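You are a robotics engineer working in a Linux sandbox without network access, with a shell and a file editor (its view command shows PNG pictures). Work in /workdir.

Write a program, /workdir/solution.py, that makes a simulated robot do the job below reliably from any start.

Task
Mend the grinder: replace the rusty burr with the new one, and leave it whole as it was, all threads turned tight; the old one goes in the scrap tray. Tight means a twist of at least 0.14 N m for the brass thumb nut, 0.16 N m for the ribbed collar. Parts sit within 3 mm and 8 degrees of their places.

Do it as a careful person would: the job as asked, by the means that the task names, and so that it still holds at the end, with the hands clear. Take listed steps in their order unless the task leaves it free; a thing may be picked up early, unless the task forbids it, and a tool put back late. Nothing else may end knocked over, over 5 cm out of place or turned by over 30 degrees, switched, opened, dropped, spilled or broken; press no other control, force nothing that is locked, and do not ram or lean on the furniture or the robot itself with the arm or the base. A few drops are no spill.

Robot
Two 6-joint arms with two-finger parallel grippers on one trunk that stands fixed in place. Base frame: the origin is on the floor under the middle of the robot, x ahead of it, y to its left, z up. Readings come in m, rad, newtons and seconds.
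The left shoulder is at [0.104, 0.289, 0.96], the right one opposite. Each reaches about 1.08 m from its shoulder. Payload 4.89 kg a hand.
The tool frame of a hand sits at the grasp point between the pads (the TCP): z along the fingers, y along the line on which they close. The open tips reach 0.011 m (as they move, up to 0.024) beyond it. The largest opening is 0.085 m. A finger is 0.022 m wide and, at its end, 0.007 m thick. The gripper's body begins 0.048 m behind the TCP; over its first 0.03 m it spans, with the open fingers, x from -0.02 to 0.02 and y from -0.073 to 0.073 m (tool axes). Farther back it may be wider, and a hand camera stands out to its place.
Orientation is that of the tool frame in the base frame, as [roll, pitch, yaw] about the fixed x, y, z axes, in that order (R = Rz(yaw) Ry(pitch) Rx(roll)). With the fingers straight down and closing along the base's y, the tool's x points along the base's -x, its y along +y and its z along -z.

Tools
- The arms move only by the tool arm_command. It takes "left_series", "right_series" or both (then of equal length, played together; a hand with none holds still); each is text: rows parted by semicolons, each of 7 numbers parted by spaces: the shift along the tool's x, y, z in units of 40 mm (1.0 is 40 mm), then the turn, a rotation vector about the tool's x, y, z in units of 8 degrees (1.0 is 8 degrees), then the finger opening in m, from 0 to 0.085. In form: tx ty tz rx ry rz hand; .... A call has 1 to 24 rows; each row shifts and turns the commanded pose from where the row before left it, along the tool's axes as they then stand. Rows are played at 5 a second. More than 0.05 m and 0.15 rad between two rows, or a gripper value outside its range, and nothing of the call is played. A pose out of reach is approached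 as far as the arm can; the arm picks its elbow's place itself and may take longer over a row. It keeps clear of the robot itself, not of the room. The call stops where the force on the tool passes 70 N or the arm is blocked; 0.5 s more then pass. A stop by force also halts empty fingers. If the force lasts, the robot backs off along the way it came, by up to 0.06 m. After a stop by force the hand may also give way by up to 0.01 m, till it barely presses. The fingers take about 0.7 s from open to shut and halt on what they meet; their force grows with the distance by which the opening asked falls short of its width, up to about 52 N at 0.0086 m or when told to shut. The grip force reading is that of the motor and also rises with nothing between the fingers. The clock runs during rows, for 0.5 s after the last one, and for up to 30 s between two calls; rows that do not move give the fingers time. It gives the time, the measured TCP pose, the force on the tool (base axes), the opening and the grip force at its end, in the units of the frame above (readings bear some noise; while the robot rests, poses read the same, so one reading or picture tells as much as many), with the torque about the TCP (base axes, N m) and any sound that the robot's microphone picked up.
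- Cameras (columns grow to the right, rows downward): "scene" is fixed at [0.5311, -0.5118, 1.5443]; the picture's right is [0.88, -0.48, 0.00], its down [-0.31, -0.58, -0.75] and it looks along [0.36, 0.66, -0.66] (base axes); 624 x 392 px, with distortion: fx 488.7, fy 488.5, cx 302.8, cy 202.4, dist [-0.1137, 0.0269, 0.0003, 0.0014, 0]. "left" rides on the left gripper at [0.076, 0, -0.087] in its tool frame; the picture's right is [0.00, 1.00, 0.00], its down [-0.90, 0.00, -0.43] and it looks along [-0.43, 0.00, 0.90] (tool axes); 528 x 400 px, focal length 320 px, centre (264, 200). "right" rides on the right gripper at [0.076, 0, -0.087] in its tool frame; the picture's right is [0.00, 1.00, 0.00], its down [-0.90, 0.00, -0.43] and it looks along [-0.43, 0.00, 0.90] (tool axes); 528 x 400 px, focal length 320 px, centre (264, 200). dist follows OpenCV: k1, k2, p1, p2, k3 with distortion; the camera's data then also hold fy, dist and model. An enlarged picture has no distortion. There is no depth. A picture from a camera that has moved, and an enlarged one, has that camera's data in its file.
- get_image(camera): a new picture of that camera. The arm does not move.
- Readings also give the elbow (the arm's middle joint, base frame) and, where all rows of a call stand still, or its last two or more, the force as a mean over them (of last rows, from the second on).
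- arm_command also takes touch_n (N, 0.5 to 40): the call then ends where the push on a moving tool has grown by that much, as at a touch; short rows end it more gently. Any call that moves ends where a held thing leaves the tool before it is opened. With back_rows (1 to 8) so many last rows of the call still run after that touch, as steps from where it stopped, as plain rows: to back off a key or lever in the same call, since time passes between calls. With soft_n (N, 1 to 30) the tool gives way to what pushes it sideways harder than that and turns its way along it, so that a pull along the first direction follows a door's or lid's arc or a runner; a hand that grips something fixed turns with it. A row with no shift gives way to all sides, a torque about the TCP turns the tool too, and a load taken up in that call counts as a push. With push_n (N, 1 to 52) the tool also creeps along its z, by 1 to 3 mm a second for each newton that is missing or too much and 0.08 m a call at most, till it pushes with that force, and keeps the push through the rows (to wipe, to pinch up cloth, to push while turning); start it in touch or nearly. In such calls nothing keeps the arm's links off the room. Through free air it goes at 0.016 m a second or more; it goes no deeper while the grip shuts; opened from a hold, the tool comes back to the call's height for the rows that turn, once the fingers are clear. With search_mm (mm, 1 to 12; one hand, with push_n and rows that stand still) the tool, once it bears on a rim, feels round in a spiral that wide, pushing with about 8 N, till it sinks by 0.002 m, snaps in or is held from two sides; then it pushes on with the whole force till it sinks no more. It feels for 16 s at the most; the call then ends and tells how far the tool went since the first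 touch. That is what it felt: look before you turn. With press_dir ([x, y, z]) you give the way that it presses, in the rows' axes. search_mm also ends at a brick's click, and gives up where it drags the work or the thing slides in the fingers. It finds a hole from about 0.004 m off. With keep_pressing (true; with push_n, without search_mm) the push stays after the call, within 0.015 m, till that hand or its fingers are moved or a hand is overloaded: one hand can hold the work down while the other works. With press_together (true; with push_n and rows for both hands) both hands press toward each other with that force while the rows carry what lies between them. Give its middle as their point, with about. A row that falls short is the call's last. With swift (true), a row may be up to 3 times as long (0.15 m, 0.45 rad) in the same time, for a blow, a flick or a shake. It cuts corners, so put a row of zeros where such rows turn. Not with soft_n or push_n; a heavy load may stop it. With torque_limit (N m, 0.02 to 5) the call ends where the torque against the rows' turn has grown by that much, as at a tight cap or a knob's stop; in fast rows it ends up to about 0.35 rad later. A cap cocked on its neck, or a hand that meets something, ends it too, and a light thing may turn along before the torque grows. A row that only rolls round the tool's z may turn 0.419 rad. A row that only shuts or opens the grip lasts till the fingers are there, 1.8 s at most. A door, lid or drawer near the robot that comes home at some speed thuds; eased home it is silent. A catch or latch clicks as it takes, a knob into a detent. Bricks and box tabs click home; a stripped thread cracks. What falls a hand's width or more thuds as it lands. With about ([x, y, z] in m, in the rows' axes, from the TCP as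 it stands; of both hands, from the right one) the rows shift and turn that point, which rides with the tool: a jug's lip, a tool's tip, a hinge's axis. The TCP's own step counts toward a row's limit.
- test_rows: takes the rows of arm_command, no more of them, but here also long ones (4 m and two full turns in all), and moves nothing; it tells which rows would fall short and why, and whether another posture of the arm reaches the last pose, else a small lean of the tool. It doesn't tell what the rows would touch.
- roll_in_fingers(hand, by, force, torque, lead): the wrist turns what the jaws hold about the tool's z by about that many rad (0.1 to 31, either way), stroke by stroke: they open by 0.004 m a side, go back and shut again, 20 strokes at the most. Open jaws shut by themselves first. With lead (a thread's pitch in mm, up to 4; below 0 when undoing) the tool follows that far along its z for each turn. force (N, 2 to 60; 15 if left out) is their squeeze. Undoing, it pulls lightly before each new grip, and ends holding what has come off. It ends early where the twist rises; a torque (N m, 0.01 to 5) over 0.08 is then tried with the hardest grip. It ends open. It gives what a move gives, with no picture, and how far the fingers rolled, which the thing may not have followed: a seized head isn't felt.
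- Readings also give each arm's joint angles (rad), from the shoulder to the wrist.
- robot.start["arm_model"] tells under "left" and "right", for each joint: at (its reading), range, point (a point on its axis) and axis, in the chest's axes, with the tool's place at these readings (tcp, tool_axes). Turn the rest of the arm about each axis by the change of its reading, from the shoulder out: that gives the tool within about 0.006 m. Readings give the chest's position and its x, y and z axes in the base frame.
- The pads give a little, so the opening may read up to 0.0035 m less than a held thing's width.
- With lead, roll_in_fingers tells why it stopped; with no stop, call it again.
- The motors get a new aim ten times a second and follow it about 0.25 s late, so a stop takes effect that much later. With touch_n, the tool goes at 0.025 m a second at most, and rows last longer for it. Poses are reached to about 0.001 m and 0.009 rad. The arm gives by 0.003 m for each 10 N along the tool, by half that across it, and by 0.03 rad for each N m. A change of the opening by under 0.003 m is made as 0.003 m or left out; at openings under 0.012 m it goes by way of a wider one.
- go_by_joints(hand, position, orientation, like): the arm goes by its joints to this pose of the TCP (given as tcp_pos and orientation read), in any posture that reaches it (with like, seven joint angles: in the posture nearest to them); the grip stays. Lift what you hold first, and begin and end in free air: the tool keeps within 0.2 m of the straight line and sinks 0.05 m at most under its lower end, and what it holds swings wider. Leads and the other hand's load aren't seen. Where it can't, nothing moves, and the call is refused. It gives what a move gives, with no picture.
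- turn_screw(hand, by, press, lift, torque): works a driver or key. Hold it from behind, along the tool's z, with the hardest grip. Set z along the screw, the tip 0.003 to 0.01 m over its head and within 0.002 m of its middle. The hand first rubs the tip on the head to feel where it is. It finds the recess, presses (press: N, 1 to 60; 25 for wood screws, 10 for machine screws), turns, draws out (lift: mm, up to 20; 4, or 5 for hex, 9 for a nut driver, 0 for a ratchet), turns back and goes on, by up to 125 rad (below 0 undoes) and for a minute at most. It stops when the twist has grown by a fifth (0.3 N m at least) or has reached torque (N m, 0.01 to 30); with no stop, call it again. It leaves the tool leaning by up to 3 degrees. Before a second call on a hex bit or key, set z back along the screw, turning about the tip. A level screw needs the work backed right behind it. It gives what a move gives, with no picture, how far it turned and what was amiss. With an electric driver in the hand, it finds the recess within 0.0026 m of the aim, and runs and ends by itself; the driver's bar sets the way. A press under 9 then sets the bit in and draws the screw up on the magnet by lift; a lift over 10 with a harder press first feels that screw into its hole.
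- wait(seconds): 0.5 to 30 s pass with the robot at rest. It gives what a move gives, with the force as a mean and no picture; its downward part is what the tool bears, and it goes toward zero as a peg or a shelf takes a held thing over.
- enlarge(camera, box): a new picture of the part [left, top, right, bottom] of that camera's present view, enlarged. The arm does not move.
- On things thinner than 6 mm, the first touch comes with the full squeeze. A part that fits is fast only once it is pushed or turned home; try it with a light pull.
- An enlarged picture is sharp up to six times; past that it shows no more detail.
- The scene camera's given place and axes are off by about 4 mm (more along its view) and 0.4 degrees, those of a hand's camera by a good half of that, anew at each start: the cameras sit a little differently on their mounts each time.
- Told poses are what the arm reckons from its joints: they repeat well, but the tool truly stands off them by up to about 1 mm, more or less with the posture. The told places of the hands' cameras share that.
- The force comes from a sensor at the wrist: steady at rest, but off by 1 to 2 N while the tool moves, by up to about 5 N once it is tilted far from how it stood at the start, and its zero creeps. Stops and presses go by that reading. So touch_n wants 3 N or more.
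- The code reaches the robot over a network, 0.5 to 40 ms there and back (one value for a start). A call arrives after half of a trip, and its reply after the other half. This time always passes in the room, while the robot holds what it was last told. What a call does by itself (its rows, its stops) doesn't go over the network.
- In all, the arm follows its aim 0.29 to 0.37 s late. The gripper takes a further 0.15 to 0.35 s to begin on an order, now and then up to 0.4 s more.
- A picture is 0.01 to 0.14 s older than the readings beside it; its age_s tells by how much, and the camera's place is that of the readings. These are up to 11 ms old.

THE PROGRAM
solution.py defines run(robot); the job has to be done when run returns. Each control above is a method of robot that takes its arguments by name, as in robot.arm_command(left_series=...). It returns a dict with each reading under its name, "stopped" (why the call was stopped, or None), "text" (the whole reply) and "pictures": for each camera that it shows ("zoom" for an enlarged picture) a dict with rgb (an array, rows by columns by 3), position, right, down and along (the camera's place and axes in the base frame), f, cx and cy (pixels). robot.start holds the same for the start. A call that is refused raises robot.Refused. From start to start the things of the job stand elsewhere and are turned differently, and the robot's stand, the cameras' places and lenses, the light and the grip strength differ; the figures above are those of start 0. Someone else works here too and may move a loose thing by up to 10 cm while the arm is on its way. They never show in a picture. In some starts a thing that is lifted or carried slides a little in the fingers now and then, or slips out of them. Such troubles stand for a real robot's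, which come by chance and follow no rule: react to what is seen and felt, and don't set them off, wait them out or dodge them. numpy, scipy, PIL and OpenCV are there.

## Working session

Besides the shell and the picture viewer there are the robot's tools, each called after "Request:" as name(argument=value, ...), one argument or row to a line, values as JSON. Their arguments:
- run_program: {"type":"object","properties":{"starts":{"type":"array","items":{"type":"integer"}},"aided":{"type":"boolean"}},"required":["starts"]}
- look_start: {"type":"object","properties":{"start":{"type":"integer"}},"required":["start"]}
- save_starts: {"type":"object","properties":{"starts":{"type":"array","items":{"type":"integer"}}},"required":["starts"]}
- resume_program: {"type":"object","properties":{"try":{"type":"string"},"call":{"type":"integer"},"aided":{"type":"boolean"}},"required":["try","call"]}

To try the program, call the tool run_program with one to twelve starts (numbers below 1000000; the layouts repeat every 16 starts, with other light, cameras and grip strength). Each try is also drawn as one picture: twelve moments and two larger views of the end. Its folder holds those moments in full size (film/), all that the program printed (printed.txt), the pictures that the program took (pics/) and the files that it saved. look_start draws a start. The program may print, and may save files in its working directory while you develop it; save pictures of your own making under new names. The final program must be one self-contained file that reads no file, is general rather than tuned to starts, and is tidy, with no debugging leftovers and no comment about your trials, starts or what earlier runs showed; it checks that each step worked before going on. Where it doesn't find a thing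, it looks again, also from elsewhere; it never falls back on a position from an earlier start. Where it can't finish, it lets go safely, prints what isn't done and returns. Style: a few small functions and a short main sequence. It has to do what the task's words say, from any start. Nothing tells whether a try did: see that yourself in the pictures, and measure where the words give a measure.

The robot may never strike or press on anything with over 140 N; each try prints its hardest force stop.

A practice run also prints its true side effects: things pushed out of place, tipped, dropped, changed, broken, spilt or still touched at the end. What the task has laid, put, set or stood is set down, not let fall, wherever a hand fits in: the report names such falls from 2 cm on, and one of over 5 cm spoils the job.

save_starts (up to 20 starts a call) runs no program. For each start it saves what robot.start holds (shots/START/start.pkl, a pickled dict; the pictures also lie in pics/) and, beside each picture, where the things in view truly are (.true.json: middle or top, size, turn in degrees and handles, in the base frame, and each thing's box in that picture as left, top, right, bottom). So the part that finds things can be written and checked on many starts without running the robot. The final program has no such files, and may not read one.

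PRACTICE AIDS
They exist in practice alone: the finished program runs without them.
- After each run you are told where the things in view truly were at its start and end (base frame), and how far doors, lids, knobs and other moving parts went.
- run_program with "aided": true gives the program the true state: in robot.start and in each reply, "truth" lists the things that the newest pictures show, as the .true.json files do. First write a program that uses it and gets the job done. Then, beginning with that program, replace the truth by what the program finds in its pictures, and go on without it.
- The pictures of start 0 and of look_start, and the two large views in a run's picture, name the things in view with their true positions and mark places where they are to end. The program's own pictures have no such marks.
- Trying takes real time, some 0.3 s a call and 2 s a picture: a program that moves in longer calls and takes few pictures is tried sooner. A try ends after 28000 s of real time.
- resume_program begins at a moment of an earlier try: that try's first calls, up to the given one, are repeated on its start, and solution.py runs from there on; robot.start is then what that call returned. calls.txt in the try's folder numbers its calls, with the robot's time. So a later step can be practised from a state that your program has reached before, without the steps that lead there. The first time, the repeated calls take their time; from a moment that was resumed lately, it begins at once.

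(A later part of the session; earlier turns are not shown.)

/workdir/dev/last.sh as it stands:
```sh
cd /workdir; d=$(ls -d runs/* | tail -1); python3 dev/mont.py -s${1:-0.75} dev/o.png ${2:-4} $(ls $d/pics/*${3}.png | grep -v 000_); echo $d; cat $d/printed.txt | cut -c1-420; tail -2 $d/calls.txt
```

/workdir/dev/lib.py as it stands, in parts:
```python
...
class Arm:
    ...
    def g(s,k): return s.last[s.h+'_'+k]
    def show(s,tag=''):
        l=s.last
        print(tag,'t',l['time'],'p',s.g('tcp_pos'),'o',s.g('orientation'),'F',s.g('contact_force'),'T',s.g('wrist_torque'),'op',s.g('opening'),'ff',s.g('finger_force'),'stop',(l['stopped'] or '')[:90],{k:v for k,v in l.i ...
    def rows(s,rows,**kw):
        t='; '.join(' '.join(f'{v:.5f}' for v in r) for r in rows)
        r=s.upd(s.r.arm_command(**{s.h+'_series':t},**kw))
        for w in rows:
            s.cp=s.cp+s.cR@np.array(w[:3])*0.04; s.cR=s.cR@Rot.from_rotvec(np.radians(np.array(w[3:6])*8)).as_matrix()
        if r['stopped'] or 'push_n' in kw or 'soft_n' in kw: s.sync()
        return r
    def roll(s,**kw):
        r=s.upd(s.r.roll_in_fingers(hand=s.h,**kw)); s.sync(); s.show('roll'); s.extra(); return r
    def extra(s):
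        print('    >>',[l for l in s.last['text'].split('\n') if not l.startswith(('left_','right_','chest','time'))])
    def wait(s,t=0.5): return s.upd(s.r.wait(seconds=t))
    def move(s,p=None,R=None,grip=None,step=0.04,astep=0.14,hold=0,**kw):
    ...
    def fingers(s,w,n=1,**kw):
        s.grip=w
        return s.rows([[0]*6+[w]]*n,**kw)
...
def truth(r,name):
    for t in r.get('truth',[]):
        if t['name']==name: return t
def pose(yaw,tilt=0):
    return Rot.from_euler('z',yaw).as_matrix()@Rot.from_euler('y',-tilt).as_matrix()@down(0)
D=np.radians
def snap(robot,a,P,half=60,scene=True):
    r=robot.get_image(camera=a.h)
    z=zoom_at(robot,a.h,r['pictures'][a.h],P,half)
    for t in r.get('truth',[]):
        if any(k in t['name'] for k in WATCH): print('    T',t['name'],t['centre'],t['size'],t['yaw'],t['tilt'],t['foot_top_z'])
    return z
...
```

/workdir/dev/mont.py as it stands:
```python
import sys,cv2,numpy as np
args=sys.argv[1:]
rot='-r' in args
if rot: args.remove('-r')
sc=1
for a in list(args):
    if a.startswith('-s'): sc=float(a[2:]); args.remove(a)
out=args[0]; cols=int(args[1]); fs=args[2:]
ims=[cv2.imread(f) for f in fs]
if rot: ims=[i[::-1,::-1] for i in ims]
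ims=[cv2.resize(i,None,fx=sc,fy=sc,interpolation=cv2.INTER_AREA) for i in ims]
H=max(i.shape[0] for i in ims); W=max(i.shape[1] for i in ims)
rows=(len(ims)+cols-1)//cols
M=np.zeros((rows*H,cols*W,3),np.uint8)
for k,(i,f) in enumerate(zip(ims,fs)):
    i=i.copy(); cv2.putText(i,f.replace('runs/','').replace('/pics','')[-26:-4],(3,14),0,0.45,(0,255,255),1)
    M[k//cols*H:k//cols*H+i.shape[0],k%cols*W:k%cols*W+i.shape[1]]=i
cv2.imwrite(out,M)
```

View /workdir/dev/o.png

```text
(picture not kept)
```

```bash
cd /workdir; grep -n "" runs/009_start0/calls.txt | sed -n '120,136p'; cat > dev/e1.py <<'EOF'
WATCH=['rusty']
def run(robot):
    a=Arm(robot,'left'); a.grip=0.005
    G=np.array([0.896,0.196,0]); Z=np.array([0,0,1.]); yaw=D(-15)
    a.show('start')
    for k in range(8):
        a.move(a.cp+Z*0.005,step=0.005); a.show('lift')
        r=robot.get_image(camera='left'); print(truth(r,'rusty burr'))
EOF
cat dev/lib.py dev/e1.py > solution.py
```

```text
120:120 470.4 s get_image
121:121 470.5 s enlarge
122:122 472.0 s arm_command
123:123 474.1 s arm_command
124:124 474.1 s get_image
125:125 474.2 s enlarge
126:126 475.9 s arm_command
127:127 475.9 s get_image
128:128 476.0 s enlarge
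129:129 477.7 s arm_command
130:130 478.8 s arm_command
131:131 479.9 s arm_command
132:132 481.0 s arm_command
133:133 482.5 s arm_command
134:134 482.5 s get_image
135:135 482.6 s enlarge
136:136 484.5 s arm_command
```

Request:
resume_program(
  try="runs/009_start0",
  call=132,
  aided=true,
)

```text
start 0: the program ran to its end; ended at 490 s after 16 calls; force stops 0; side effects: cg worn is still touched; picture: runs/010_start0/film.png
truly, at the start (base frame, m): coffee grinder middle [0.891, 0.194, 0.808], turned -70.0 degrees; new burr middle [0.739, -0.005, 0.755], turned -120.0 degrees; bean hopper middle [0.896, 0.196, 0.899], turned -70.0 degrees; hopper lid middle [0.896, 0.196, 0.941], turned -70.0 degrees; ribbed collar middle [0.896, 0.196, 0.857], turned -70.0 degrees; scrap top [0.878, -0.025, 0.744], turned -46.0 degrees
truly, at the end (base frame, m): coffee grinder middle [0.891, 0.194, 0.808], turned -70.0 degrees; new burr middle [0.739, -0.005, 0.755], turned -120.0 degrees; ring burr middle [0.819, 0.32, 0.752], turned -70.0 degrees; bean hopper middle [0.721, 0.169, 0.775], turned -66.0 degrees; hopper lid middle [0.723, 0.3, 0.754], turned -70.0 degrees; brass thumb nut middle [0.68, 0.07, 0.747], turned -75.0 degrees; ribbed collar middle [0.799, 0.079, 0.758], turned -135.0 degrees; rusty burr middle [0.897, 0.195, 0.902], turned -70.0 degrees; scrap top [0.878, -0.025, 0.744], turned -46.0 degrees; scrap tray middle [0.878, -0.025, 0.751], turned -46.0 degrees; grinder leaflet middle [1.179, 0.047, 0.873], turned -99.0 degrees; yellow plug middle [0.836, 0.515, 0.746], turned -90.0 degrees; yellow lead middle [0.969, 0.535, 0.742]; yellow plug middle [0.836, 0.555, 0.746], turned -90.0 degrees; orange carton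 middle [0.875, -0.195, 0.749], turned -96.0 degrees; white connector strip middle [0.945, -0.195, 0.748], turned -82.0 degrees
truly, parts that move: spares box lid flap turns from 90 (shut) to 0 (open) degrees: 0 at the start, 0 to 0 on the way, 0 at the end
start t 481.0 p [0.8971, 0.1963, 0.8899] o [3.135, -0.002, -2.798] F [-1.4, 3.9, -2.2] T [0.01, 0.0, -0.02] op 0.0168 ff 51.9 stop  {}
lift t 482.1 p [0.8971, 0.1958, 0.8956] o [3.137, -0.002, -2.798] F [-1.7, 3.3, -1.7] T [-0.08, 0.01, -0.01] op 0.0172 ff 35.1 stop  {}
{'name': 'rusty burr', 'centre': [0.897, 0.196, 0.867], 'size': [0.027, 0.027, 0.03], 'yaw': -70.0, 'tilt': 2, 'foot_top_z': [0.851, 0.882]}
lift t 483.3 p [0.8973, 0.1955, 0.901] o [3.137, -0.002, -2.798] F [-2.2, 3.1, -1.7] T [-0.03, -0.05, 0.01] op 0.0172 ff 51.8 stop  {}
{'name': 'rusty burr', 'centre': [0.897, 0.195, 0.872], 'size': [0.027, 0.027, 0.03], 'yaw': -70.0, 'tilt': 2, 'foot_top_z': [0.856, 0.888]}
lift t 484.4 p [0.8972, 0.1952, 0.9059] o [3.14, -0.002, -2.798] F [-0.2, 0.9, -1.3] T [-0.11, -0.02, -0.01] op 0.0172 ff 51.5 stop  {}
{'name': 'rusty burr', 'centre': [0.897, 0.195, 0.877], 'size': [0.027, 0.027, 0.03], 'yaw': -70.0, 'tilt': 2, 'foot_top_z': [0.861, 0.892]}
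lift t 485.6 p [0.8972, 0.1954, 0.9112] o [3.14, -0.002, -2.798] F [0.2, 0.7, -1.1] T [-0.09, 0.04, -0.01] op 0.0172 ff 52.2 stop  {}
{'name': 'rusty burr', 'centre': [0.897, 0.195, 0.882], 'size': [0.027, 0.027, 0.03], 'yaw': -70.0, 'tilt': 2, 'foot_top_z': [0.867, 0.898]}
lift t 486.8 p [0.8973, 0.1953, 0.916] o [3.14, -0.002, -2.798] F [-0.4, 0.5, -1.5] T [-0.05, -0.05, -0.02] op 0.0172 ff 51.3 stop  {}
{'name': 'rusty burr', 'centre': [0.897, 0.195, 0.887], 'size': [0.027, 0.027, 0.03], 'yaw': -70.0, 'tilt': 2, 'foot_top_z': [0.871, 0.903]}
lift t 487.9 p [0.8972, 0.1954, 0.9212] o [3.138, -0.002, -2.798] F [-0.2, 0.6, -1.5] T [-0.08, -0.02, -0.01] op 0.0172 ff 51.6 stop  {}
{'name': 'rusty burr', 'centre': [0.897, 0.195, 0.892], 'size': [0.027, 0.027, 0.03], 'yaw': -70.0, 'tilt': 2, 'foot_top_z': [0.877, 0.908]}
lift t 489.1 p [0.8974, 0.1953, 0.9259] o [3.14, -0.002, -2.798] F [-0.4, 0.7, -1.2] T [-0.09, -0.05, -0.02] op 0.0172 ff 51.8 stop  {}
{'name': 'rusty burr', 'centre': [0.897, 0.195, 0.897], 'size': [0.027, 0.027, 0.03], 'yaw': -70.0, 'tilt': 2, 'foot_top_z': [0.881, 0.912]}
lift t 490.2 p [0.8976, 0.1953, 0.931] o [3.138, -0.002, -2.798] F [0.2, 0.6, -1.2] T [-0.08, 0.04, -0.02] op 0.0172 ff 52.3 stop  {}
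{'name': 'rusty burr', 'centre': [0.897, 0.195, 0.902], 'size': [0.027, 0.027, 0.03], 'yaw': -70.0, 'tilt': 2, 'foot_top_z': [0.886, 0.917]}
```

```bash
cd /workdir; bash dev/last.sh 0.75 4 left >/dev/null
```

```text
(no output)
```

View /workdir/dev/o.png

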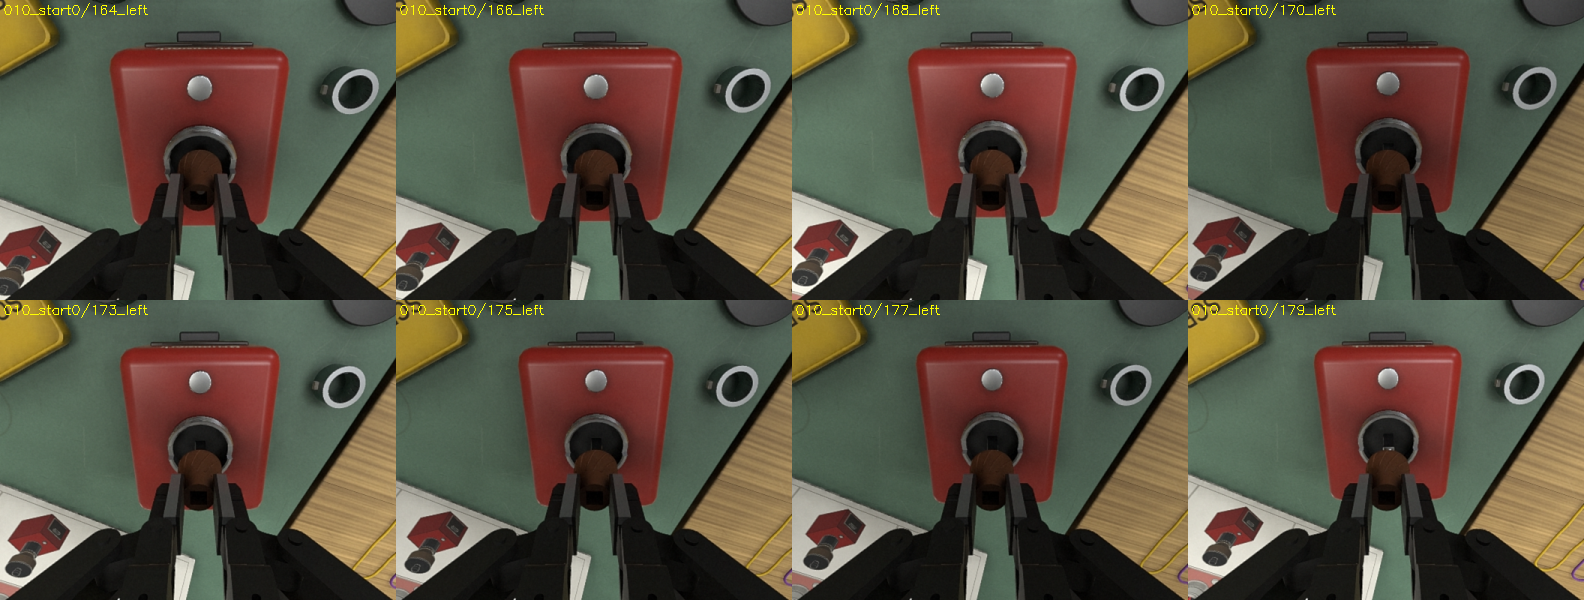

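```bash
cd /workdir; tail -1 runs/010_start0/calls.txt; cat > dev/e1.py <<'EOF'
WATCH=['rusty']
def tr(robot,*names):
    r=robot.get_image(camera='left')
    for n in names:
        t=truth(r,n); print('    T',n,t and (t['centre'],t['yaw'],t['tilt']))
def run(robot):
    a=Arm(robot,'left'); a.grip=0.005
    G=np.array([0.8964,0.196,0]); Z=np.array([0,0,1.]); yaw=D(-15)
    P=np.array([0.85,-0.01,0])
    a.move(P+Z*0.88);a.move(P+Z*0.80); a.move(P+Z*0.76,step=0.005,touch_n=4); a.show('touch')
    a.fingers(0.03); a.move(a.cp+Z*0.04); tr(robot,'rusty burr')
    a.move([0.80,0.05,0.90])
    a.move(G+Z*0.90,pose(D(20)),0.04); a.show()
    snap(robot,a,G+Z*0.86,45)
    a.move(G+Z*0.91-np.array([0.0,0,0]),pose(D(-25),D(40)),0.06); a.show()
    snap(robot,a,G+Z*0.86,60)
    B=np.array([0.739,-0.005,0])
    a.move(B+Z*0.92,pose(D(-30)),0.04)
    a.move(B+Z*0.80); a.move(B+Z*0.781,step=0.01); a.fingers(0.005); a.show('grip')
    a.move(B+Z*0.93); a.show('lift'); tr(robot,'new burr')
    a.move(G+Z*0.93,pose(D(20))); a.move(G+Z*0.921); a.show('above'); tr(robot,'new burr')
    snap(robot,a,a.p-Z*0.02,60)
    for k in range(6):
        r=a.move(a.cp-Z*0.009,step=0.003,touch_n=5); a.show('down')
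        if r['stopped']: break
    tr(robot,'new burr')
    a.fingers(0.03); a.move(G+Z*0.92); tr(robot,'new burr')
    snap(robot,a,G+Z*0.86,45)
    P=np.array([0.68,0.07,0])
    a.move(P+Z*0.92,pose(yaw),0.04); a.move(P+Z*0.79); a.move(P+Z*0.7666,step=0.01); a.fingers(0.008); a.show('grip')
    a.move(P+Z*0.92); a.move(G+Z*0.92,pose(yaw)); a.move(G+Z*0.904); a.show(); tr(robot,'brass thumb nut')
    r=a.move(a.cp-Z*0.015,step=0.002,touch_n=4); a.show('down'); tr(robot,'brass thumb nut')
    for k in range(3):
        r=a.roll(by=4,force=20,lead=1,torque=0.2); tr(robot,'brass thumb nut')
        if r['stopped']: break
EOF
cat dev/lib.py dev/e1.py > solution.py
```

```text
148 490.2 s get_image
```

Request:
resume_program(
  try="runs/010_start0",
  call=148,
  aided=true,
)

```text
start 0: the program ran to its end; ended at 595 s after 52 calls; force stops 0; side effects: none; picture: runs/011_start0/film.png
truly, at the start (base frame, m): coffee grinder middle [0.891, 0.194, 0.808], turned -70.0 degrees; new burr middle [0.739, -0.005, 0.755], turned -120.0 degrees; bean hopper middle [0.896, 0.196, 0.899], turned -70.0 degrees; hopper lid middle [0.896, 0.196, 0.941], turned -70.0 degrees; ribbed collar middle [0.896, 0.196, 0.857], turned -70.0 degrees; scrap top [0.878, -0.025, 0.744], turned -46.0 degrees
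truly, at the end (base frame, m): coffee grinder middle [0.891, 0.194, 0.808], turned -70.0 degrees; new burr middle [0.896, 0.196, 0.85], turned -70.0 degrees; ring burr middle [0.819, 0.32, 0.752], turned -70.0 degrees; bean hopper middle [0.721, 0.169, 0.775], turned -66.0 degrees; hopper lid middle [0.723, 0.3, 0.754], turned -70.0 degrees; brass thumb nut middle [0.896, 0.196, 0.876], turned -41.0 degrees; ribbed collar middle [0.799, 0.079, 0.758], turned -135.0 degrees; rusty burr middle [0.849, -0.011, 0.759], turned -70.0 degrees; scrap top [0.878, -0.025, 0.744], turned -46.0 degrees; scrap tray middle [0.878, -0.025, 0.751], turned -46.0 degrees; grinder leaflet middle [1.179, 0.047, 0.873], turned -99.0 degrees; yellow plug middle [0.836, 0.515, 0.746], turned -90.0 degrees; yellow lead middle [0.969, 0.535, 0.742]; yellow plug middle [0.836, 0.555, 0.746], turned -90.0 degrees; orange carton middle [0.875, -0.195, 0.749], turned -96.0 degrees; white connector strip middle [0.945, -0.195, 0.748], turned -82.0 degrees
truly, parts that move: spares box lid flap turns from 90 (shut) to 0 (open) degrees: 0 at the start, 0 to 0 on the way, 0 at the end; spares box left lid wing turns from 90 (shut) to 0 (open) degrees: 0 at the start, 0 to 0 on the way, 0 at the end
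1, -0.002, -2.792] F [-0.3, 0.9, -0.9] T [-0.09, 0.0, 0.01] op 0.0168 ff 52.0 stop  {}
down t 519.7 p [0.8961, 0.1961, 0.8854] o [-3.141, -0.002, -2.792] F [-0.6, 0.9, -0.4] T [-0.13, -0.08, 0.02] op 0.0168 ff 51.8 stop  {}
down t 521.2 p [0.8962, 0.1961, 0.8771] o [-3.141, -0.002, -2.792] F [-0.4, 1.2, -0.4] T [-0.15, -0.04, 0.01] op 0.0168 ff 52.5 stop  {}
down t 522.5 p [0.8963, 0.1961, 0.8759] o [-3.141, -0.002, -2.792] F [-0.1, 1.2, 0.4] T [-0.16, -0.03, 0.02] op 0.0168 ff 51.8 stop stopped in row 4 (left hand): the force on the tool changed by as much as was asked; the c {'stopped in row 4 (left hand)': "the force on the tool changed by as much as was asked; the commanded pose now lies on the row's line, as far along as the tool got"}
    T new burr ([0.896, 0.196, 0.85], -70.0, 0)
    T new burr ([0.896, 0.196, 0.85], -70.0, 0)
    T rusty burr [0.849, -0.011, 0.759] [0.027, 0.027, 0.03] -70.0 0 [0.744, 0.774]
grip t 531.5 p [0.6802, 0.0694, 0.7663] o [3.14, 0.002, 2.876] F [-0.3, 0.9, 0.2] T [-0.12, -0.01, 0.02] op 0.0204 ff 52.1 stop  {}
 t 536.0 p [0.8961, 0.1962, 0.9042] o [3.14, 0.002, 2.876] F [-0.2, 0.6, -0.6] T [-0.08, -0.01, 0.0] op 0.0204 ff 52.2 stop  {}
    T brass thumb nut ([0.896, 0.196, 0.885], -75.0, 0)
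down t 537.7 p [0.8966, 0.1965, 0.8974] o [3.14, 0.002, 2.876] F [0.1, 0.5, 0.4] T [-0.04, -0.03, 0.01] op 0.0204 ff 51.9 stop stopped in row 6 (left hand): the force on the tool changed by as much as was asked; the c {'stopped in row 6 (left hand)': "the force on the tool changed by as much as was asked; the commanded pose now lies on the row's line, as far along as the tool got"}
    T brass thumb nut ([0.896, 0.196, 0.878], -75.0, 0)
roll t 557.0 p [0.896, 0.1967, 0.8966] o [3.138, 0.005, 2.044] F [-0.4, 1.1, -0.7] T [-0.15, -0.04, 0.0] op 0.0312 ff 0.0 stop  {'fingers rolled': 3.997, 'strokes': 3}
    >> ['fingers rolled: 3.997', 'strokes: 3']
    T brass thumb nut ([0.896, 0.196, 0.877], 56.0, 0)
roll t 576.2 p [0.8961, 0.1966, 0.8963] o [-3.141, 0.005, 1.21] F [0.3, 1.0, -0.1] T [-0.15, 0.06, -0.01] op 0.0312 ff 0.1 stop  {'fingers rolled': 3.997, 'strokes': 3}
    >> ['fingers rolled: 3.997', 'strokes: 3']
    T brass thumb nut ([0.896, 0.196, 0.877], -173.0, 0)
roll t 594.9 p [0.8961, 0.1966, 0.8961] o [3.14, 0.005, 0.363] F [0.4, 0.5, -0.4] T [-0.07, 0.07, 0.0] op 0.0312 ff 0.1 stop  {'fingers rolled': 3.997, 'strokes': 2}
    >> ['fingers rolled: 3.997', 'strokes: 2']
    T brass thumb nut ([0.896, 0.196, 0.876], -41.0, 0)
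```

```bash
cd /workdir; bash dev/last.sh 0.9 4 zoom | cut -c1-200 | awk '!s[$0]++'
```

```text
runs/011_start0
touch t 495.0 p [0.8501, -0.0107, 0.7882] o [3.14, 0.0, -2.798] F [-0.1, 1.1, 0.9] T [-0.11, -0.04, 0.01] op 0.0168 ff 51.8 stop stopped in row 5 (left hand): the force on the tool changed by as much 
    T rusty burr ([0.849, -0.011, 0.759], -70.0, 0)
 t 500.5 p [0.8959, 0.196, 0.8998] o [-3.14, -0.004, -2.789] F [-0.3, 0.4, -0.5] T [-0.06, -0.05, 0.01] op 0.0396 ff 0.1 stop  {}
    T rusty burr [0.849, -0.011, 0.759] [0.027, 0.027, 0.03] -70.0 0 [0.744, 0.774]
 t 502.9 p [0.8958, 0.1958, 0.9097] o [-3.14, 0.698, 2.705] F [0.1, -0.2, -3.0] T [-0.08, -0.19, 0.02] op 0.0596 ff 0.1 stop  {}
grip t 509.0 p [0.7388, -0.0048, 0.781] o [-3.141, -0.002, 2.616] F [-0.4, 0.5, 0.1] T [-0.12, -0.04, 0.02] op 0.0168 ff 51.5 stop  {}
lift t 510.5 p [0.7388, -0.005, 0.9296] o [-3.141, -0.002, 2.616] F [-0.5, 0.6, -1.8] T [-0.09, -0.07, -0.01] op 0.0168 ff 52.1 stop  {}
    T new burr ([0.739, -0.005, 0.904], -120.0, 0)
above t 513.5 p [0.8958, 0.1961, 0.921] o [-3.141, -0.002, -2.792] F [-0.4, 1.1, -0.8] T [-0.14, -0.05, 0.02] op 0.0168 ff 52.2 stop  {}
    T new burr ([0.896, 0.196, 0.895], -70.0, 0)
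down t 515.2 p [0.8962, 0.1958, 0.9115] o [-3.141, -0.002, -2.792] F [-0.4, 1.0, -0.8] T [-0.15, -0.05, 0.01] op 0.0168 ff 51.9 stop  {}
down t 516.7 p [0.8963, 0.1959, 0.9032] o [-3.141, -0.002, -2.792] F [-0.2, 1.1, -0.5] T [-0.15, -0.02, 0.01] op 0.0168 ff 51.3 stop  {}
down t 518.2 p [0.8961, 0.1962, 0.8939] o [-3.141, -0.002, -2.792] F [-0.3, 0.9, -0.9] T [-0.09, 0.0, 0.01] op 0.0168 ff 52.0 stop  {}
down t 519.7 p [0.8961, 0.1961, 0.8854] o [-3.141, -0.002, -2.792] F [-0.6, 0.9, -0.4] T [-0.13, -0.08, 0.02] op 0.0168 ff 51.8 stop  {}
down t 521.2 p [0.8962, 0.1961, 0.8771] o [-3.141, -0.002, -2.792] F [-0.4, 1.2, -0.4] T [-0.15, -0.04, 0.01] op 0.0168 ff 52.5 stop  {}
down t 522.5 p [0.8963, 0.1961, 0.8759] o [-3.141, -0.002, -2.792] F [-0.1, 1.2, 0.4] T [-0.16, -0.03, 0.02] op 0.0168 ff 51.8 stop stopped in row 4 (left hand): the force on the tool changed by as mu
    T new burr ([0.896, 0.196, 0.85], -70.0, 0)
grip t 531.5 p [0.6802, 0.0694, 0.7663] o [3.14, 0.002, 2.876] F [-0.3, 0.9, 0.2] T [-0.12, -0.01, 0.02] op 0.0204 ff 52.1 stop  {}
 t 536.0 p [0.8961, 0.1962, 0.9042] o [3.14, 0.002, 2.876] F [-0.2, 0.6, -0.6] T [-0.08, -0.01, 0.0] op 0.0204 ff 52.2 stop  {}
    T brass thumb nut ([0.896, 0.196, 0.885], -75.0, 0)
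down t 537.7 p [0.8966, 0.1965, 0.8974] o [3.14, 0.002, 2.876] F [0.1, 0.5, 0.4] T [-0.04, -0.03, 0.01] op 0.0204 ff 51.9 stop stopped in row 6 (left hand): the force on the tool changed by as much as
    T brass thumb nut ([0.896, 0.196, 0.878], -75.0, 0)
roll t 557.0 p [0.896, 0.1967, 0.8966] o [3.138, 0.005, 2.044] F [-0.4, 1.1, -0.7] T [-0.15, -0.04, 0.0] op 0.0312 ff 0.0 stop  {'fingers rolled': 3.997, 'strokes': 3}
    >> ['fingers rolled: 3.997', 'strokes: 3']
    T brass thumb nut ([0.896, 0.196, 0.877], 56.0, 0)
roll t 576.2 p [0.8961, 0.1966, 0.8963] o [-3.141, 0.005, 1.21] F [0.3, 1.0, -0.1] T [-0.15, 0.06, -0.01] op 0.0312 ff 0.1 stop  {'fingers rolled': 3.997, 'strokes': 3}
    T brass thumb nut ([0.896, 0.196, 0.877], -173.0, 0)
roll t 594.9 p [0.8961, 0.1966, 0.8961] o [3.14, 0.005, 0.363] F [0.4, 0.5, -0.4] T [-0.07, 0.07, 0.0] op 0.0312 ff 0.1 stop  {'fingers rolled': 3.997, 'strokes': 2}
    >> ['fingers rolled: 3.997', 'strokes: 2']
    T brass thumb nut ([0.896, 0.196, 0.876], -41.0, 0)
199 594.9 s roll_in_fingers
200 594.9 s get_image
```

View /workdir/dev/o.png

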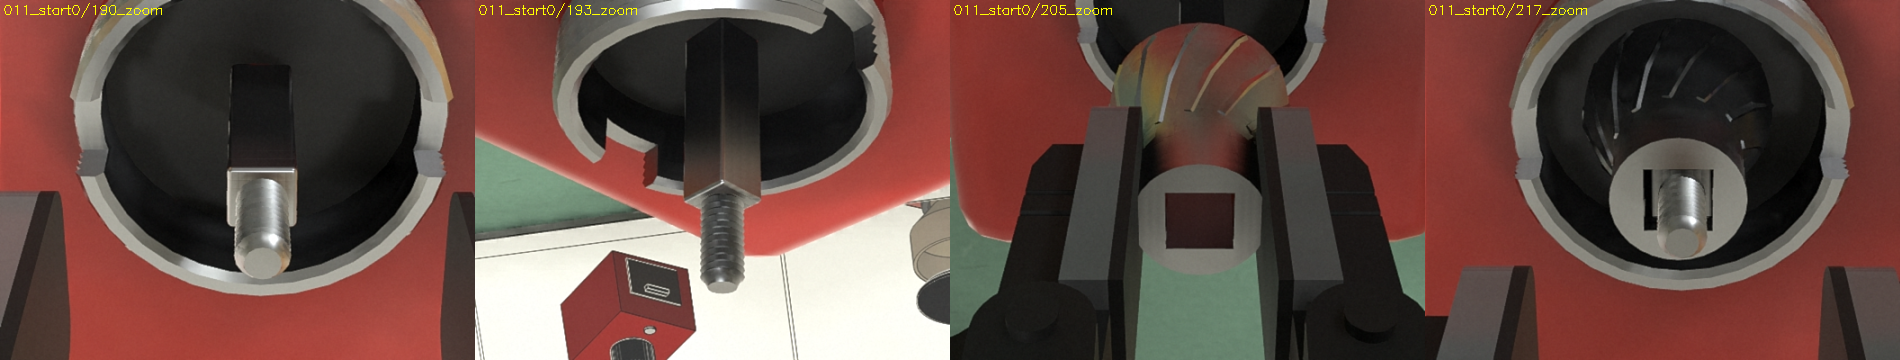

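```bash
cd /workdir; cat > dev/e1.py <<'EOF'
WATCH=['rusty']
def tr(robot,*names):
    r=robot.get_image(camera='left')
    for n in names:
        t=truth(r,n); print('    T',n,t and (t['centre'],t['yaw'],t['tilt']))
def run(robot):
    a=Arm(robot,'left')
    G=np.array([0.8964,0.196,0]); Z=np.array([0,0,1.]); yaw=D(-15)
    a.move(G+Z*0.893)
    for k in range(3):
        r=a.roll(by=31,force=20,lead=1,torque=0.22); tr(robot,'brass thumb nut')
        if r['stopped']: break
    a.wait(1); a.show('open')
    a.fingers(0.0); a.wait(1); a.show('shut')
    for k in range(10):
        a.rows([[0,0,0,0,0,0.25,0]]+[[0]*7]*3); a.show('twist')
        if abs(a.g('wrist_torque')[2])>0.26: break
    tr(robot,'brass thumb nut')
    for k in range(14):
        a.rows([[0,0,0,0,0,-0.25,0]]+[[0]*7]*3); a.show('undo')
    tr(robot,'brass thumb nut')
    r=a.rows([[0,0,0,0,0,0.5,0]]*20,torque_limit=0.2); a.show('limit'); a.extra()
    a.wait(1); a.show()
    tr(robot,'brass thumb nut')
EOF
cat dev/lib.py dev/e1.py > solution.py
```

```text
(no output)
```

Request:
resume_program(
  try="runs/011_start0",
  call=200,
  aided=true,
)

```text
start 0: the program ran to its end; ended at 753 s after 32 calls; force stops 0; side effects: cg nut is still touched; picture: runs/012_start0/film.png
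truly, at the start (base frame, m): coffee grinder middle [0.891, 0.194, 0.808], turned -70.0 degrees; new burr middle [0.739, -0.005, 0.755], turned -120.0 degrees; bean hopper middle [0.896, 0.196, 0.899], turned -70.0 degrees; hopper lid middle [0.896, 0.196, 0.941], turned -70.0 degrees; ribbed collar middle [0.896, 0.196, 0.857], turned -70.0 degrees; scrap top [0.878, -0.025, 0.744], turned -46.0 degrees
truly, at the end (base frame, m): coffee grinder middle [0.891, 0.194, 0.808], turned -70.0 degrees; new burr middle [0.896, 0.196, 0.85], turned -69.0 degrees; ring burr middle [0.819, 0.32, 0.752], turned -70.0 degrees; bean hopper middle [0.721, 0.169, 0.775], turned -66.0 degrees; hopper lid middle [0.723, 0.3, 0.754], turned -70.0 degrees; brass thumb nut middle [0.896, 0.196, 0.872], turned -88.0 degrees; ribbed collar middle [0.799, 0.079, 0.758], turned -135.0 degrees; rusty burr middle [0.849, -0.011, 0.759], turned -70.0 degrees; scrap top [0.878, -0.025, 0.744], turned -46.0 degrees; scrap tray middle [0.878, -0.025, 0.751], turned -46.0 degrees; grinder leaflet middle [1.179, 0.047, 0.873], turned -99.0 degrees; yellow plug middle [0.836, 0.515, 0.746], turned -90.0 degrees; yellow lead middle [0.969, 0.535, 0.742]; yellow plug middle [0.836, 0.555, 0.746], turned -90.0 degrees; orange carton middle [0.875, -0.195, 0.749], turned -96.0 degrees; white connector strip middle [0.945, -0.195, 0.748], turned -82.0 degrees
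truly, parts that move: spares box lid flap turns from 90 (shut) to 0 (open) degrees: 0 at the start, 0 to 0 on the way, 0 at the end; spares box left lid wing turns from 90 (shut) to 0 (open) degrees: 0 at the start, 0 to 0 on the way, 0 at the end
63, 0.1966, 0.8909] o [3.14, -0.011, -2.888] F [-0.2, 1.2, -0.7] T [0.01, 0.0, 0.02] op 0.0204 ff 51.4 stop  {}
undo t 734.0 p [0.8963, 0.1966, 0.8909] o [3.141, -0.01, -2.854] F [0.3, 0.4, -0.9] T [-0.14, -0.04, -0.12] op 0.0204 ff 51.4 stop  {}
undo t 735.5 p [0.8963, 0.1966, 0.8909] o [3.136, -0.007, -2.82] F [0.8, 1.0, -0.1] T [-0.2, 0.13, -0.15] op 0.0204 ff 51.7 stop  {}
undo t 737.0 p [0.8963, 0.1965, 0.8909] o [3.136, -0.007, -2.789] F [-0.1, 1.3, -0.5] T [-0.02, -0.06, -0.15] op 0.0204 ff 52.0 stop  {}
undo t 738.5 p [0.8963, 0.1965, 0.8909] o [3.134, -0.011, -2.756] F [0.8, 0.2, -0.4] T [-0.06, -0.03, -0.2] op 0.0204 ff 52.0 stop  {}
undo t 740.0 p [0.8963, 0.1965, 0.8908] o [3.136, -0.01, -2.721] F [0.4, 1.5, -0.6] T [-0.14, 0.07, -0.2] op 0.0204 ff 52.4 stop  {}
undo t 741.5 p [0.8963, 0.1965, 0.8908] o [3.138, -0.01, -2.686] F [-0.2, 1.6, -0.3] T [-0.21, 0.12, -0.18] op 0.0204 ff 52.1 stop  {}
undo t 743.0 p [0.8963, 0.1965, 0.8908] o [3.138, -0.01, -2.646] F [-1.0, 1.2, 0.1] T [-0.08, 0.02, -0.17] op 0.0204 ff 51.4 stop  {}
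undo t 744.5 p [0.8964, 0.1965, 0.8908] o [3.136, -0.014, -2.615] F [-1.6, 2.4, -0.6] T [-0.34, -0.11, -0.13] op 0.0204 ff 52.8 stop  {}
undo t 746.0 p [0.8963, 0.1965, 0.8908] o [3.135, -0.009, -2.576] F [0.9, 0.7, -0.6] T [-0.11, -0.03, -0.14] op 0.0204 ff 51.8 stop  {}
undo t 747.5 p [0.8963, 0.1965, 0.8908] o [3.137, -0.009, -2.543] F [-0.3, 1.3, -0.2] T [-0.2, -0.11, -0.1] op 0.0204 ff 52.0 stop  {}
undo t 749.0 p [0.8964, 0.1965, 0.8908] o [3.134, -0.012, -2.51] F [-2.0, 1.7, -0.4] T [-0.3, -0.1, -0.06] op 0.0204 ff 51.7 stop  {}
undo t 750.5 p [0.8963, 0.1965, 0.8908] o [3.135, -0.009, -2.469] F [-0.4, 0.7, -0.1] T [-0.1, -0.02, -0.08] op 0.0204 ff 52.1 stop  {}
    T brass thumb nut ([0.896, 0.196, 0.872], -85.0, 0)
limit t 751.8 p [0.8965, 0.1966, 0.8909] o [3.135, -0.011, -2.592] F [0.0, 2.0, 0.0] T [-0.24, 0.06, -0.19] op 0.0204 ff 51.9 stop stopped in row 3 (left hand): the torque grew by the amount asked; the commanded pose is n {'stopped in row 3 (left hand)': 'the torque grew by the amount asked; the commanded pose is now the measured one'}
    >> ["left joints allow a turn about the tool's z of: [3.665, -2.269]", 'stopped in row 3 (left hand): the torque grew by the amount asked; the commanded pose is now the measured one']
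 t 753.4 p [0.8965, 0.1966, 0.8909] o [3.135, -0.011, -2.579] F [0.7, 1.8, -0.2] T [-0.2, 0.05, -0.06] op 0.0204 ff 51.9 stop  {}
    T brass thumb nut ([0.896, 0.196, 0.872], -88.0, 0)
```

```bash
cd /workdir; d=$(ls -d runs/* | tail -1); head -14 $d/printed.txt | cut -c1-400; tail -1 $d/calls.txt
```

```text
roll t 658.4 p [0.8965, 0.1965, 0.8914] o [-3.131, 0.002, 0.366] F [0.2, 1.3, -0.5] T [-0.18, 0.04, -0.01] op 0.0312 ff 0.0 stop  {'fingers rolled': 15.708, 'strokes': 6}
    >> ['fingers rolled: 15.708', 'strokes: 6']
    T brass thumb nut ([0.896, 0.196, 0.874], 140.0, 0)
roll t 717.3 p [0.8963, 0.1965, 0.891] o [3.135, -0.012, -2.782] F [-0.1, 1.7, -0.3] T [-0.23, 0.0, -0.01] op 0.0312 ff 0.0 stop the twist at the wrist rose to the torque asked for {'fingers rolled': 10.228, 'strokes': 6}
    >> ['fingers rolled: 10.228', 'strokes: 6', 'stopped: the twist at the wrist rose to the torque asked for']
    T brass thumb nut ([0.896, 0.196, 0.872], -100.0, 0)
open t 718.9 p [0.8963, 0.1965, 0.891] o [3.135, -0.012, -2.782] F [-0.2, 1.6, -0.3] T [-0.23, -0.02, -0.01] op 0.0312 ff 0.0 stop  {}
shut t 721.9 p [0.8963, 0.1965, 0.891] o [3.137, -0.012, -2.782] F [-1.0, 2.3, 0.4] T [-0.27, -0.05, -0.02] op 0.0204 ff 51.9 stop  {}
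twist t 723.4 p [0.8963, 0.1965, 0.891] o [3.136, -0.011, -2.812] F [-0.9, 2.1, 0.0] T [-0.4, 0.02, 0.16] op 0.0204 ff 52.1 stop  {}
twist t 724.9 p [0.8963, 0.1966, 0.891] o [3.138, -0.01, -2.843] F [-0.2, 0.5, -0.5] T [-0.13, -0.08, 0.17] op 0.0204 ff 52.1 stop  {}
twist t 726.4 p [0.8963, 0.1966, 0.891] o [3.138, -0.011, -2.881] F [0.1, 2.5, 0.2] T [-0.26, 0.13, 0.26] op 0.0204 ff 52.4 stop  {}
twist t 727.9 p [0.8963, 0.1966, 0.891] o [3.138, -0.011, -2.911] F [0.1, 1.3, -0.2] T [-0.39, 0.06, 0.23] op 0.0208 ff 52.0 stop  {}
twist t 729.4 p [0.8964, 0.1966, 0.8909] o [3.138, -0.01, -2.949] F [0.2, 2.0, 0.0] T [-0.15, 0.07, 0.28] op 0.0208 ff 51.9 stop  {}
    T brass thumb nut ([0.896, 0.196, 0.872], -102.0, 0)
232 753.4 s get_image
```

```bash
cd /workdir; cat > dev/e1.py <<'EOF'
WATCH=['rusty']
def tr(robot,*names):
    r=robot.get_image(camera='left')
    for n in names:
        t=truth(r,n); print('    T',n,t and (t['centre'],t['yaw'],t['tilt']))
def tw(a,tag):
    print(tag,round(np.degrees(a.g('orientation')[2]),1),a.g('wrist_torque')[2],[l for l in a.last['text'].split('\n') if not l.startswith(('left','right_','chest','time'))])
def run(robot):
    a=Arm(robot,'left'); a.grip=0
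    G=np.array([0.8964,0.196,0]); Z=np.array([0,0,1.]); yaw=D(-15)
    for k in range(9):
        a.rows([[0,0,0,0,0,0.5,0]]*2+[[0]*7]*3); tw(a,'twist')
        if k%2==0: tr(robot,'brass thumb nut','coffee grinder')
    a.fingers(0.04); a.move(G+Z*0.92)
    P=np.array([0.8195,0.320,0])
    a.move(P+Z*0.92,pose(D(-70)),0.06); a.move(P+Z*0.80); a.move(P+Z*0.7745,step=0.01); a.fingers(0.028); a.show('grip')
    a.move(P+Z*0.92); a.move(G+Z*0.92); a.move(G+Z*0.90)
    r=a.move(G+Z*0.86,step=0.003,touch_n=5); a.show('down'); tr(robot,'ring burr')
    a.fingers(0.06); a.move(G+Z*0.93)
    P=np.array([0.799,0.079,0])
    a.move(P+Z*0.93,pose(yaw),0.08); a.move(P+Z*0.80); a.move(P+Z*0.774,step=0.01); a.fingers(0.045); a.show('grip')
    a.move(P+Z*0.93); a.move(G+Z*0.93); a.move(G+Z*0.90)
    r=a.move(G+Z*0.86,step=0.003,touch_n=5); a.show('down'); tr(robot,'ribbed collar')
    for k in range(3):
        r=a.roll(by=31,force=20,lead=2,torque=0.25); tr(robot,'ribbed collar')
        if r['stopped']: break
    a.fingers(0.04); tw(a,'shut')
    for k in range(8):
        a.rows([[0,0,0,0,0,0.25,0.04]]*2+[[0]*6+[0.04]]*3); tw(a,'twist')
        if k%2==0: tr(robot,'ribbed collar','coffee grinder')
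EOF
cat dev/lib.py dev/e1.py > solution.py
```

```text
(no output)
```

Request:
resume_program(
  try="runs/012_start0",
  call=232,
  aided=true,
)

```text
start 0: the program ran to its end; ended at 907 s after 53 calls; force stops 0; side effects: cg collar is still touched; picture: runs/013_start0/film.png
truly, at the start (base frame, m): coffee grinder middle [0.891, 0.194, 0.808], turned -70.0 degrees; new burr middle [0.739, -0.005, 0.755], turned -120.0 degrees; bean hopper middle [0.896, 0.196, 0.899], turned -70.0 degrees; hopper lid middle [0.896, 0.196, 0.941], turned -70.0 degrees; ribbed collar middle [0.896, 0.196, 0.857], turned -70.0 degrees; scrap top [0.878, -0.025, 0.744], turned -46.0 degrees
truly, at the end (base frame, m): coffee grinder middle [0.891, 0.196, 0.808], turned -95.0 degrees; new burr middle [0.896, 0.196, 0.85], turned -95.0 degrees; ring burr middle [0.896, 0.196, 0.847], turned -95.0 degrees; bean hopper middle [0.721, 0.169, 0.775], turned -66.0 degrees; hopper lid middle [0.723, 0.3, 0.754], turned -70.0 degrees; brass thumb nut middle [0.896, 0.196, 0.872], turned -127.0 degrees; ribbed collar middle [0.896, 0.196, 0.858], turned -161.0 degrees; rusty burr middle [0.849, -0.011, 0.759], turned -70.0 degrees; scrap top [0.878, -0.025, 0.744], turned -46.0 degrees; scrap tray middle [0.878, -0.025, 0.751], turned -46.0 degrees; grinder leaflet middle [1.179, 0.047, 0.873], turned -99.0 degrees; yellow plug middle [0.836, 0.515, 0.746], turned -90.0 degrees; yellow lead middle [0.969, 0.535, 0.742]; yellow plug middle [0.836, 0.555, 0.746], turned -90.0 degrees; orange carton middle [0.875, -0.195, 0.749], turned -96.0 degrees; white connector strip middle [0.945, -0.195, 0.748], turned -82.0 degrees
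truly, parts that move: spares box lid flap turns from 90 (shut) to 0 (open) degrees: 0 at the start, 0 to 0 on the way, 0 at the end
196, 0.872], -102.0, 0)
    T coffee grinder ([0.891, 0.194, 0.808], -70.0, 0)
grip t 777.0 p [0.8195, 0.3198, 0.7749] o [3.142, 0.004, 1.923] F [-0.3, 1.1, -0.1] T [-0.16, -0.02, 0.02] op 0.0392 ff 52.3 stop  {}
down t 784.1 p [0.8963, 0.1959, 0.8715] o [3.141, 0.003, 1.922] F [0.5, 1.3, 0.3] T [-0.16, 0.07, 0.0] op 0.0392 ff 51.9 stop stopped in row 13 (left hand): the force on the tool changed by as much as was asked; the  {'stopped in row 13 (left hand)': "the force on the tool changed by as much as was asked; the commanded pose now lies on the row's line, as far along as the tool got"}
    T ring burr ([0.896, 0.196, 0.849], -70.0, 0)
grip t 793.3 p [0.7991, 0.0792, 0.7738] o [3.136, 0.002, 2.878] F [0.0, 1.4, 0.0] T [-0.16, 0.02, 0.0] op 0.056 ff 51.6 stop  {}
down t 800.0 p [0.8961, 0.1969, 0.8741] o [3.14, 0.002, 2.878] F [0.5, 2.3, 0.3] T [-0.24, 0.1, 0.0] op 0.056 ff 51.8 stop stopped in row 11 (left hand): the force on the tool changed by as much as was asked; the  {'stopped in row 11 (left hand)': "the force on the tool changed by as much as was asked; the commanded pose now lies on the row's line, as far along as the tool got"}
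    T ribbed collar ([0.896, 0.196, 0.862], -135.0, 0)
roll t 868.1 p [0.896, 0.1964, 0.8709] o [-3.142, -0.007, 0.45] F [0.1, 1.4, -0.5] T [-0.2, 0.03, 0.0] op 0.0704 ff 0.1 stop  {'fingers rolled': 18.151, 'strokes': 7}
    >> ['fingers rolled: 18.151', 'strokes: 7']
    T ribbed collar ([0.896, 0.196, 0.858], -94.0, 0)
roll t 892.0 p [0.8961, 0.1964, 0.8712] o [3.14, -0.005, -2.295] F [-0.1, 1.5, -0.6] T [-0.22, -0.02, -0.02] op 0.0704 ff 0.2 stop the twist at the wrist rose to the torque asked for {'fingers rolled': 0.489, 'strokes': 2}
    >> ['fingers rolled: 0.489', 'strokes: 2', 'stopped: the twist at the wrist rose to the torque asked for']
    T ribbed collar ([0.896, 0.196, 0.858], -132.0, 0)
shut -131.5 -0.03 []
twist -134.9 0.28 []
    T ribbed collar ([0.896, 0.196, 0.858], -135.0, 0)
    T coffee grinder ([0.891, 0.195, 0.808], -70.0, 0)
twist -137.6 1.05 []
twist -141.8 0.83 []
    T ribbed collar ([0.896, 0.196, 0.857], -142.0, 0)
    T coffee grinder ([0.891, 0.195, 0.808], -76.0, 0)
twist -146.1 0.71 []
twist -149.8 0.93 []
    T ribbed collar ([0.896, 0.196, 0.857], -149.0, 0)
    T coffee grinder ([0.891, 0.195, 0.808], -83.0, 0)
twist -153.6 0.8 []
twist -158.0 0.82 []
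    T ribbed collar ([0.896, 0.196, 0.857], -157.0, 0)
    T coffee grinder ([0.891, 0.196, 0.808], -91.0, 0)
twist -161.9 0.93 []
```

```bash
cd /workdir; d=$(ls -d runs/* | tail -1); head -34 $d/printed.txt | cut -c1-200; tail -1 $d/calls.txt
```

```text
twist -155.5 0.18 []
    T brass thumb nut ([0.896, 0.196, 0.872], -94.0, 0)
    T coffee grinder ([0.891, 0.194, 0.808], -70.0, 0)
twist -163.4 0.27 []
twist -171.3 0.2 []
    T brass thumb nut ([0.896, 0.196, 0.872], -101.0, 0)
    T coffee grinder ([0.891, 0.194, 0.808], -70.0, 0)
twist -179.6 0.12 []
twist 172.4 0.02 []
    T brass thumb nut ([0.896, 0.196, 0.872], -101.0, 0)
    T coffee grinder ([0.891, 0.194, 0.808], -70.0, 0)
twist 164.8 0.18 []
twist 156.6 0.26 []
    T brass thumb nut ([0.896, 0.196, 0.872], -102.0, 0)
    T coffee grinder ([0.891, 0.194, 0.808], -70.0, 0)
twist 148.6 0.11 []
twist 140.5 0.0 []
    T brass thumb nut ([0.896, 0.196, 0.872], -102.0, 0)
    T coffee grinder ([0.891, 0.194, 0.808], -70.0, 0)
grip t 777.0 p [0.8195, 0.3198, 0.7749] o [3.142, 0.004, 1.923] F [-0.3, 1.1, -0.1] T [-0.16, -0.02, 0.02] op 0.0392 ff 52.3 stop  {}
down t 784.1 p [0.8963, 0.1959, 0.8715] o [3.141, 0.003, 1.922] F [0.5, 1.3, 0.3] T [-0.16, 0.07, 0.0] op 0.0392 ff 51.9 stop stopped in row 13 (left hand): the force on the tool changed by as much as
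    T ring burr ([0.896, 0.196, 0.849], -70.0, 0)
grip t 793.3 p [0.7991, 0.0792, 0.7738] o [3.136, 0.002, 2.878] F [0.0, 1.4, 0.0] T [-0.16, 0.02, 0.0] op 0.056 ff 51.6 stop  {}
down t 800.0 p [0.8961, 0.1969, 0.8741] o [3.14, 0.002, 2.878] F [0.5, 2.3, 0.3] T [-0.24, 0.1, 0.0] op 0.056 ff 51.8 stop stopped in row 11 (left hand): the force on the tool changed by as much as wa
    T ribbed collar ([0.896, 0.196, 0.862], -135.0, 0)
roll t 868.1 p [0.896, 0.1964, 0.8709] o [-3.142, -0.007, 0.45] F [0.1, 1.4, -0.5] T [-0.2, 0.03, 0.0] op 0.0704 ff 0.1 stop  {'fingers rolled': 18.151, 'strokes': 7}
    >> ['fingers rolled: 18.151', 'strokes: 7']
    T ribbed collar ([0.896, 0.196, 0.858], -94.0, 0)
roll t 892.0 p [0.8961, 0.1964, 0.8712] o [3.14, -0.005, -2.295] F [-0.1, 1.5, -0.6] T [-0.22, -0.02, -0.02] op 0.0704 ff 0.2 stop the twist at the wrist rose to the torque asked for {'fingers rolled'
    >> ['fingers rolled: 0.489', 'strokes: 2', 'stopped: the twist at the wrist rose to the torque asked for']
    T ribbed collar ([0.896, 0.196, 0.858], -132.0, 0)
shut -131.5 -0.03 []
twist -134.9 0.28 []
    T ribbed collar ([0.896, 0.196, 0.858], -135.0, 0)
285 907.3 s arm_command
```

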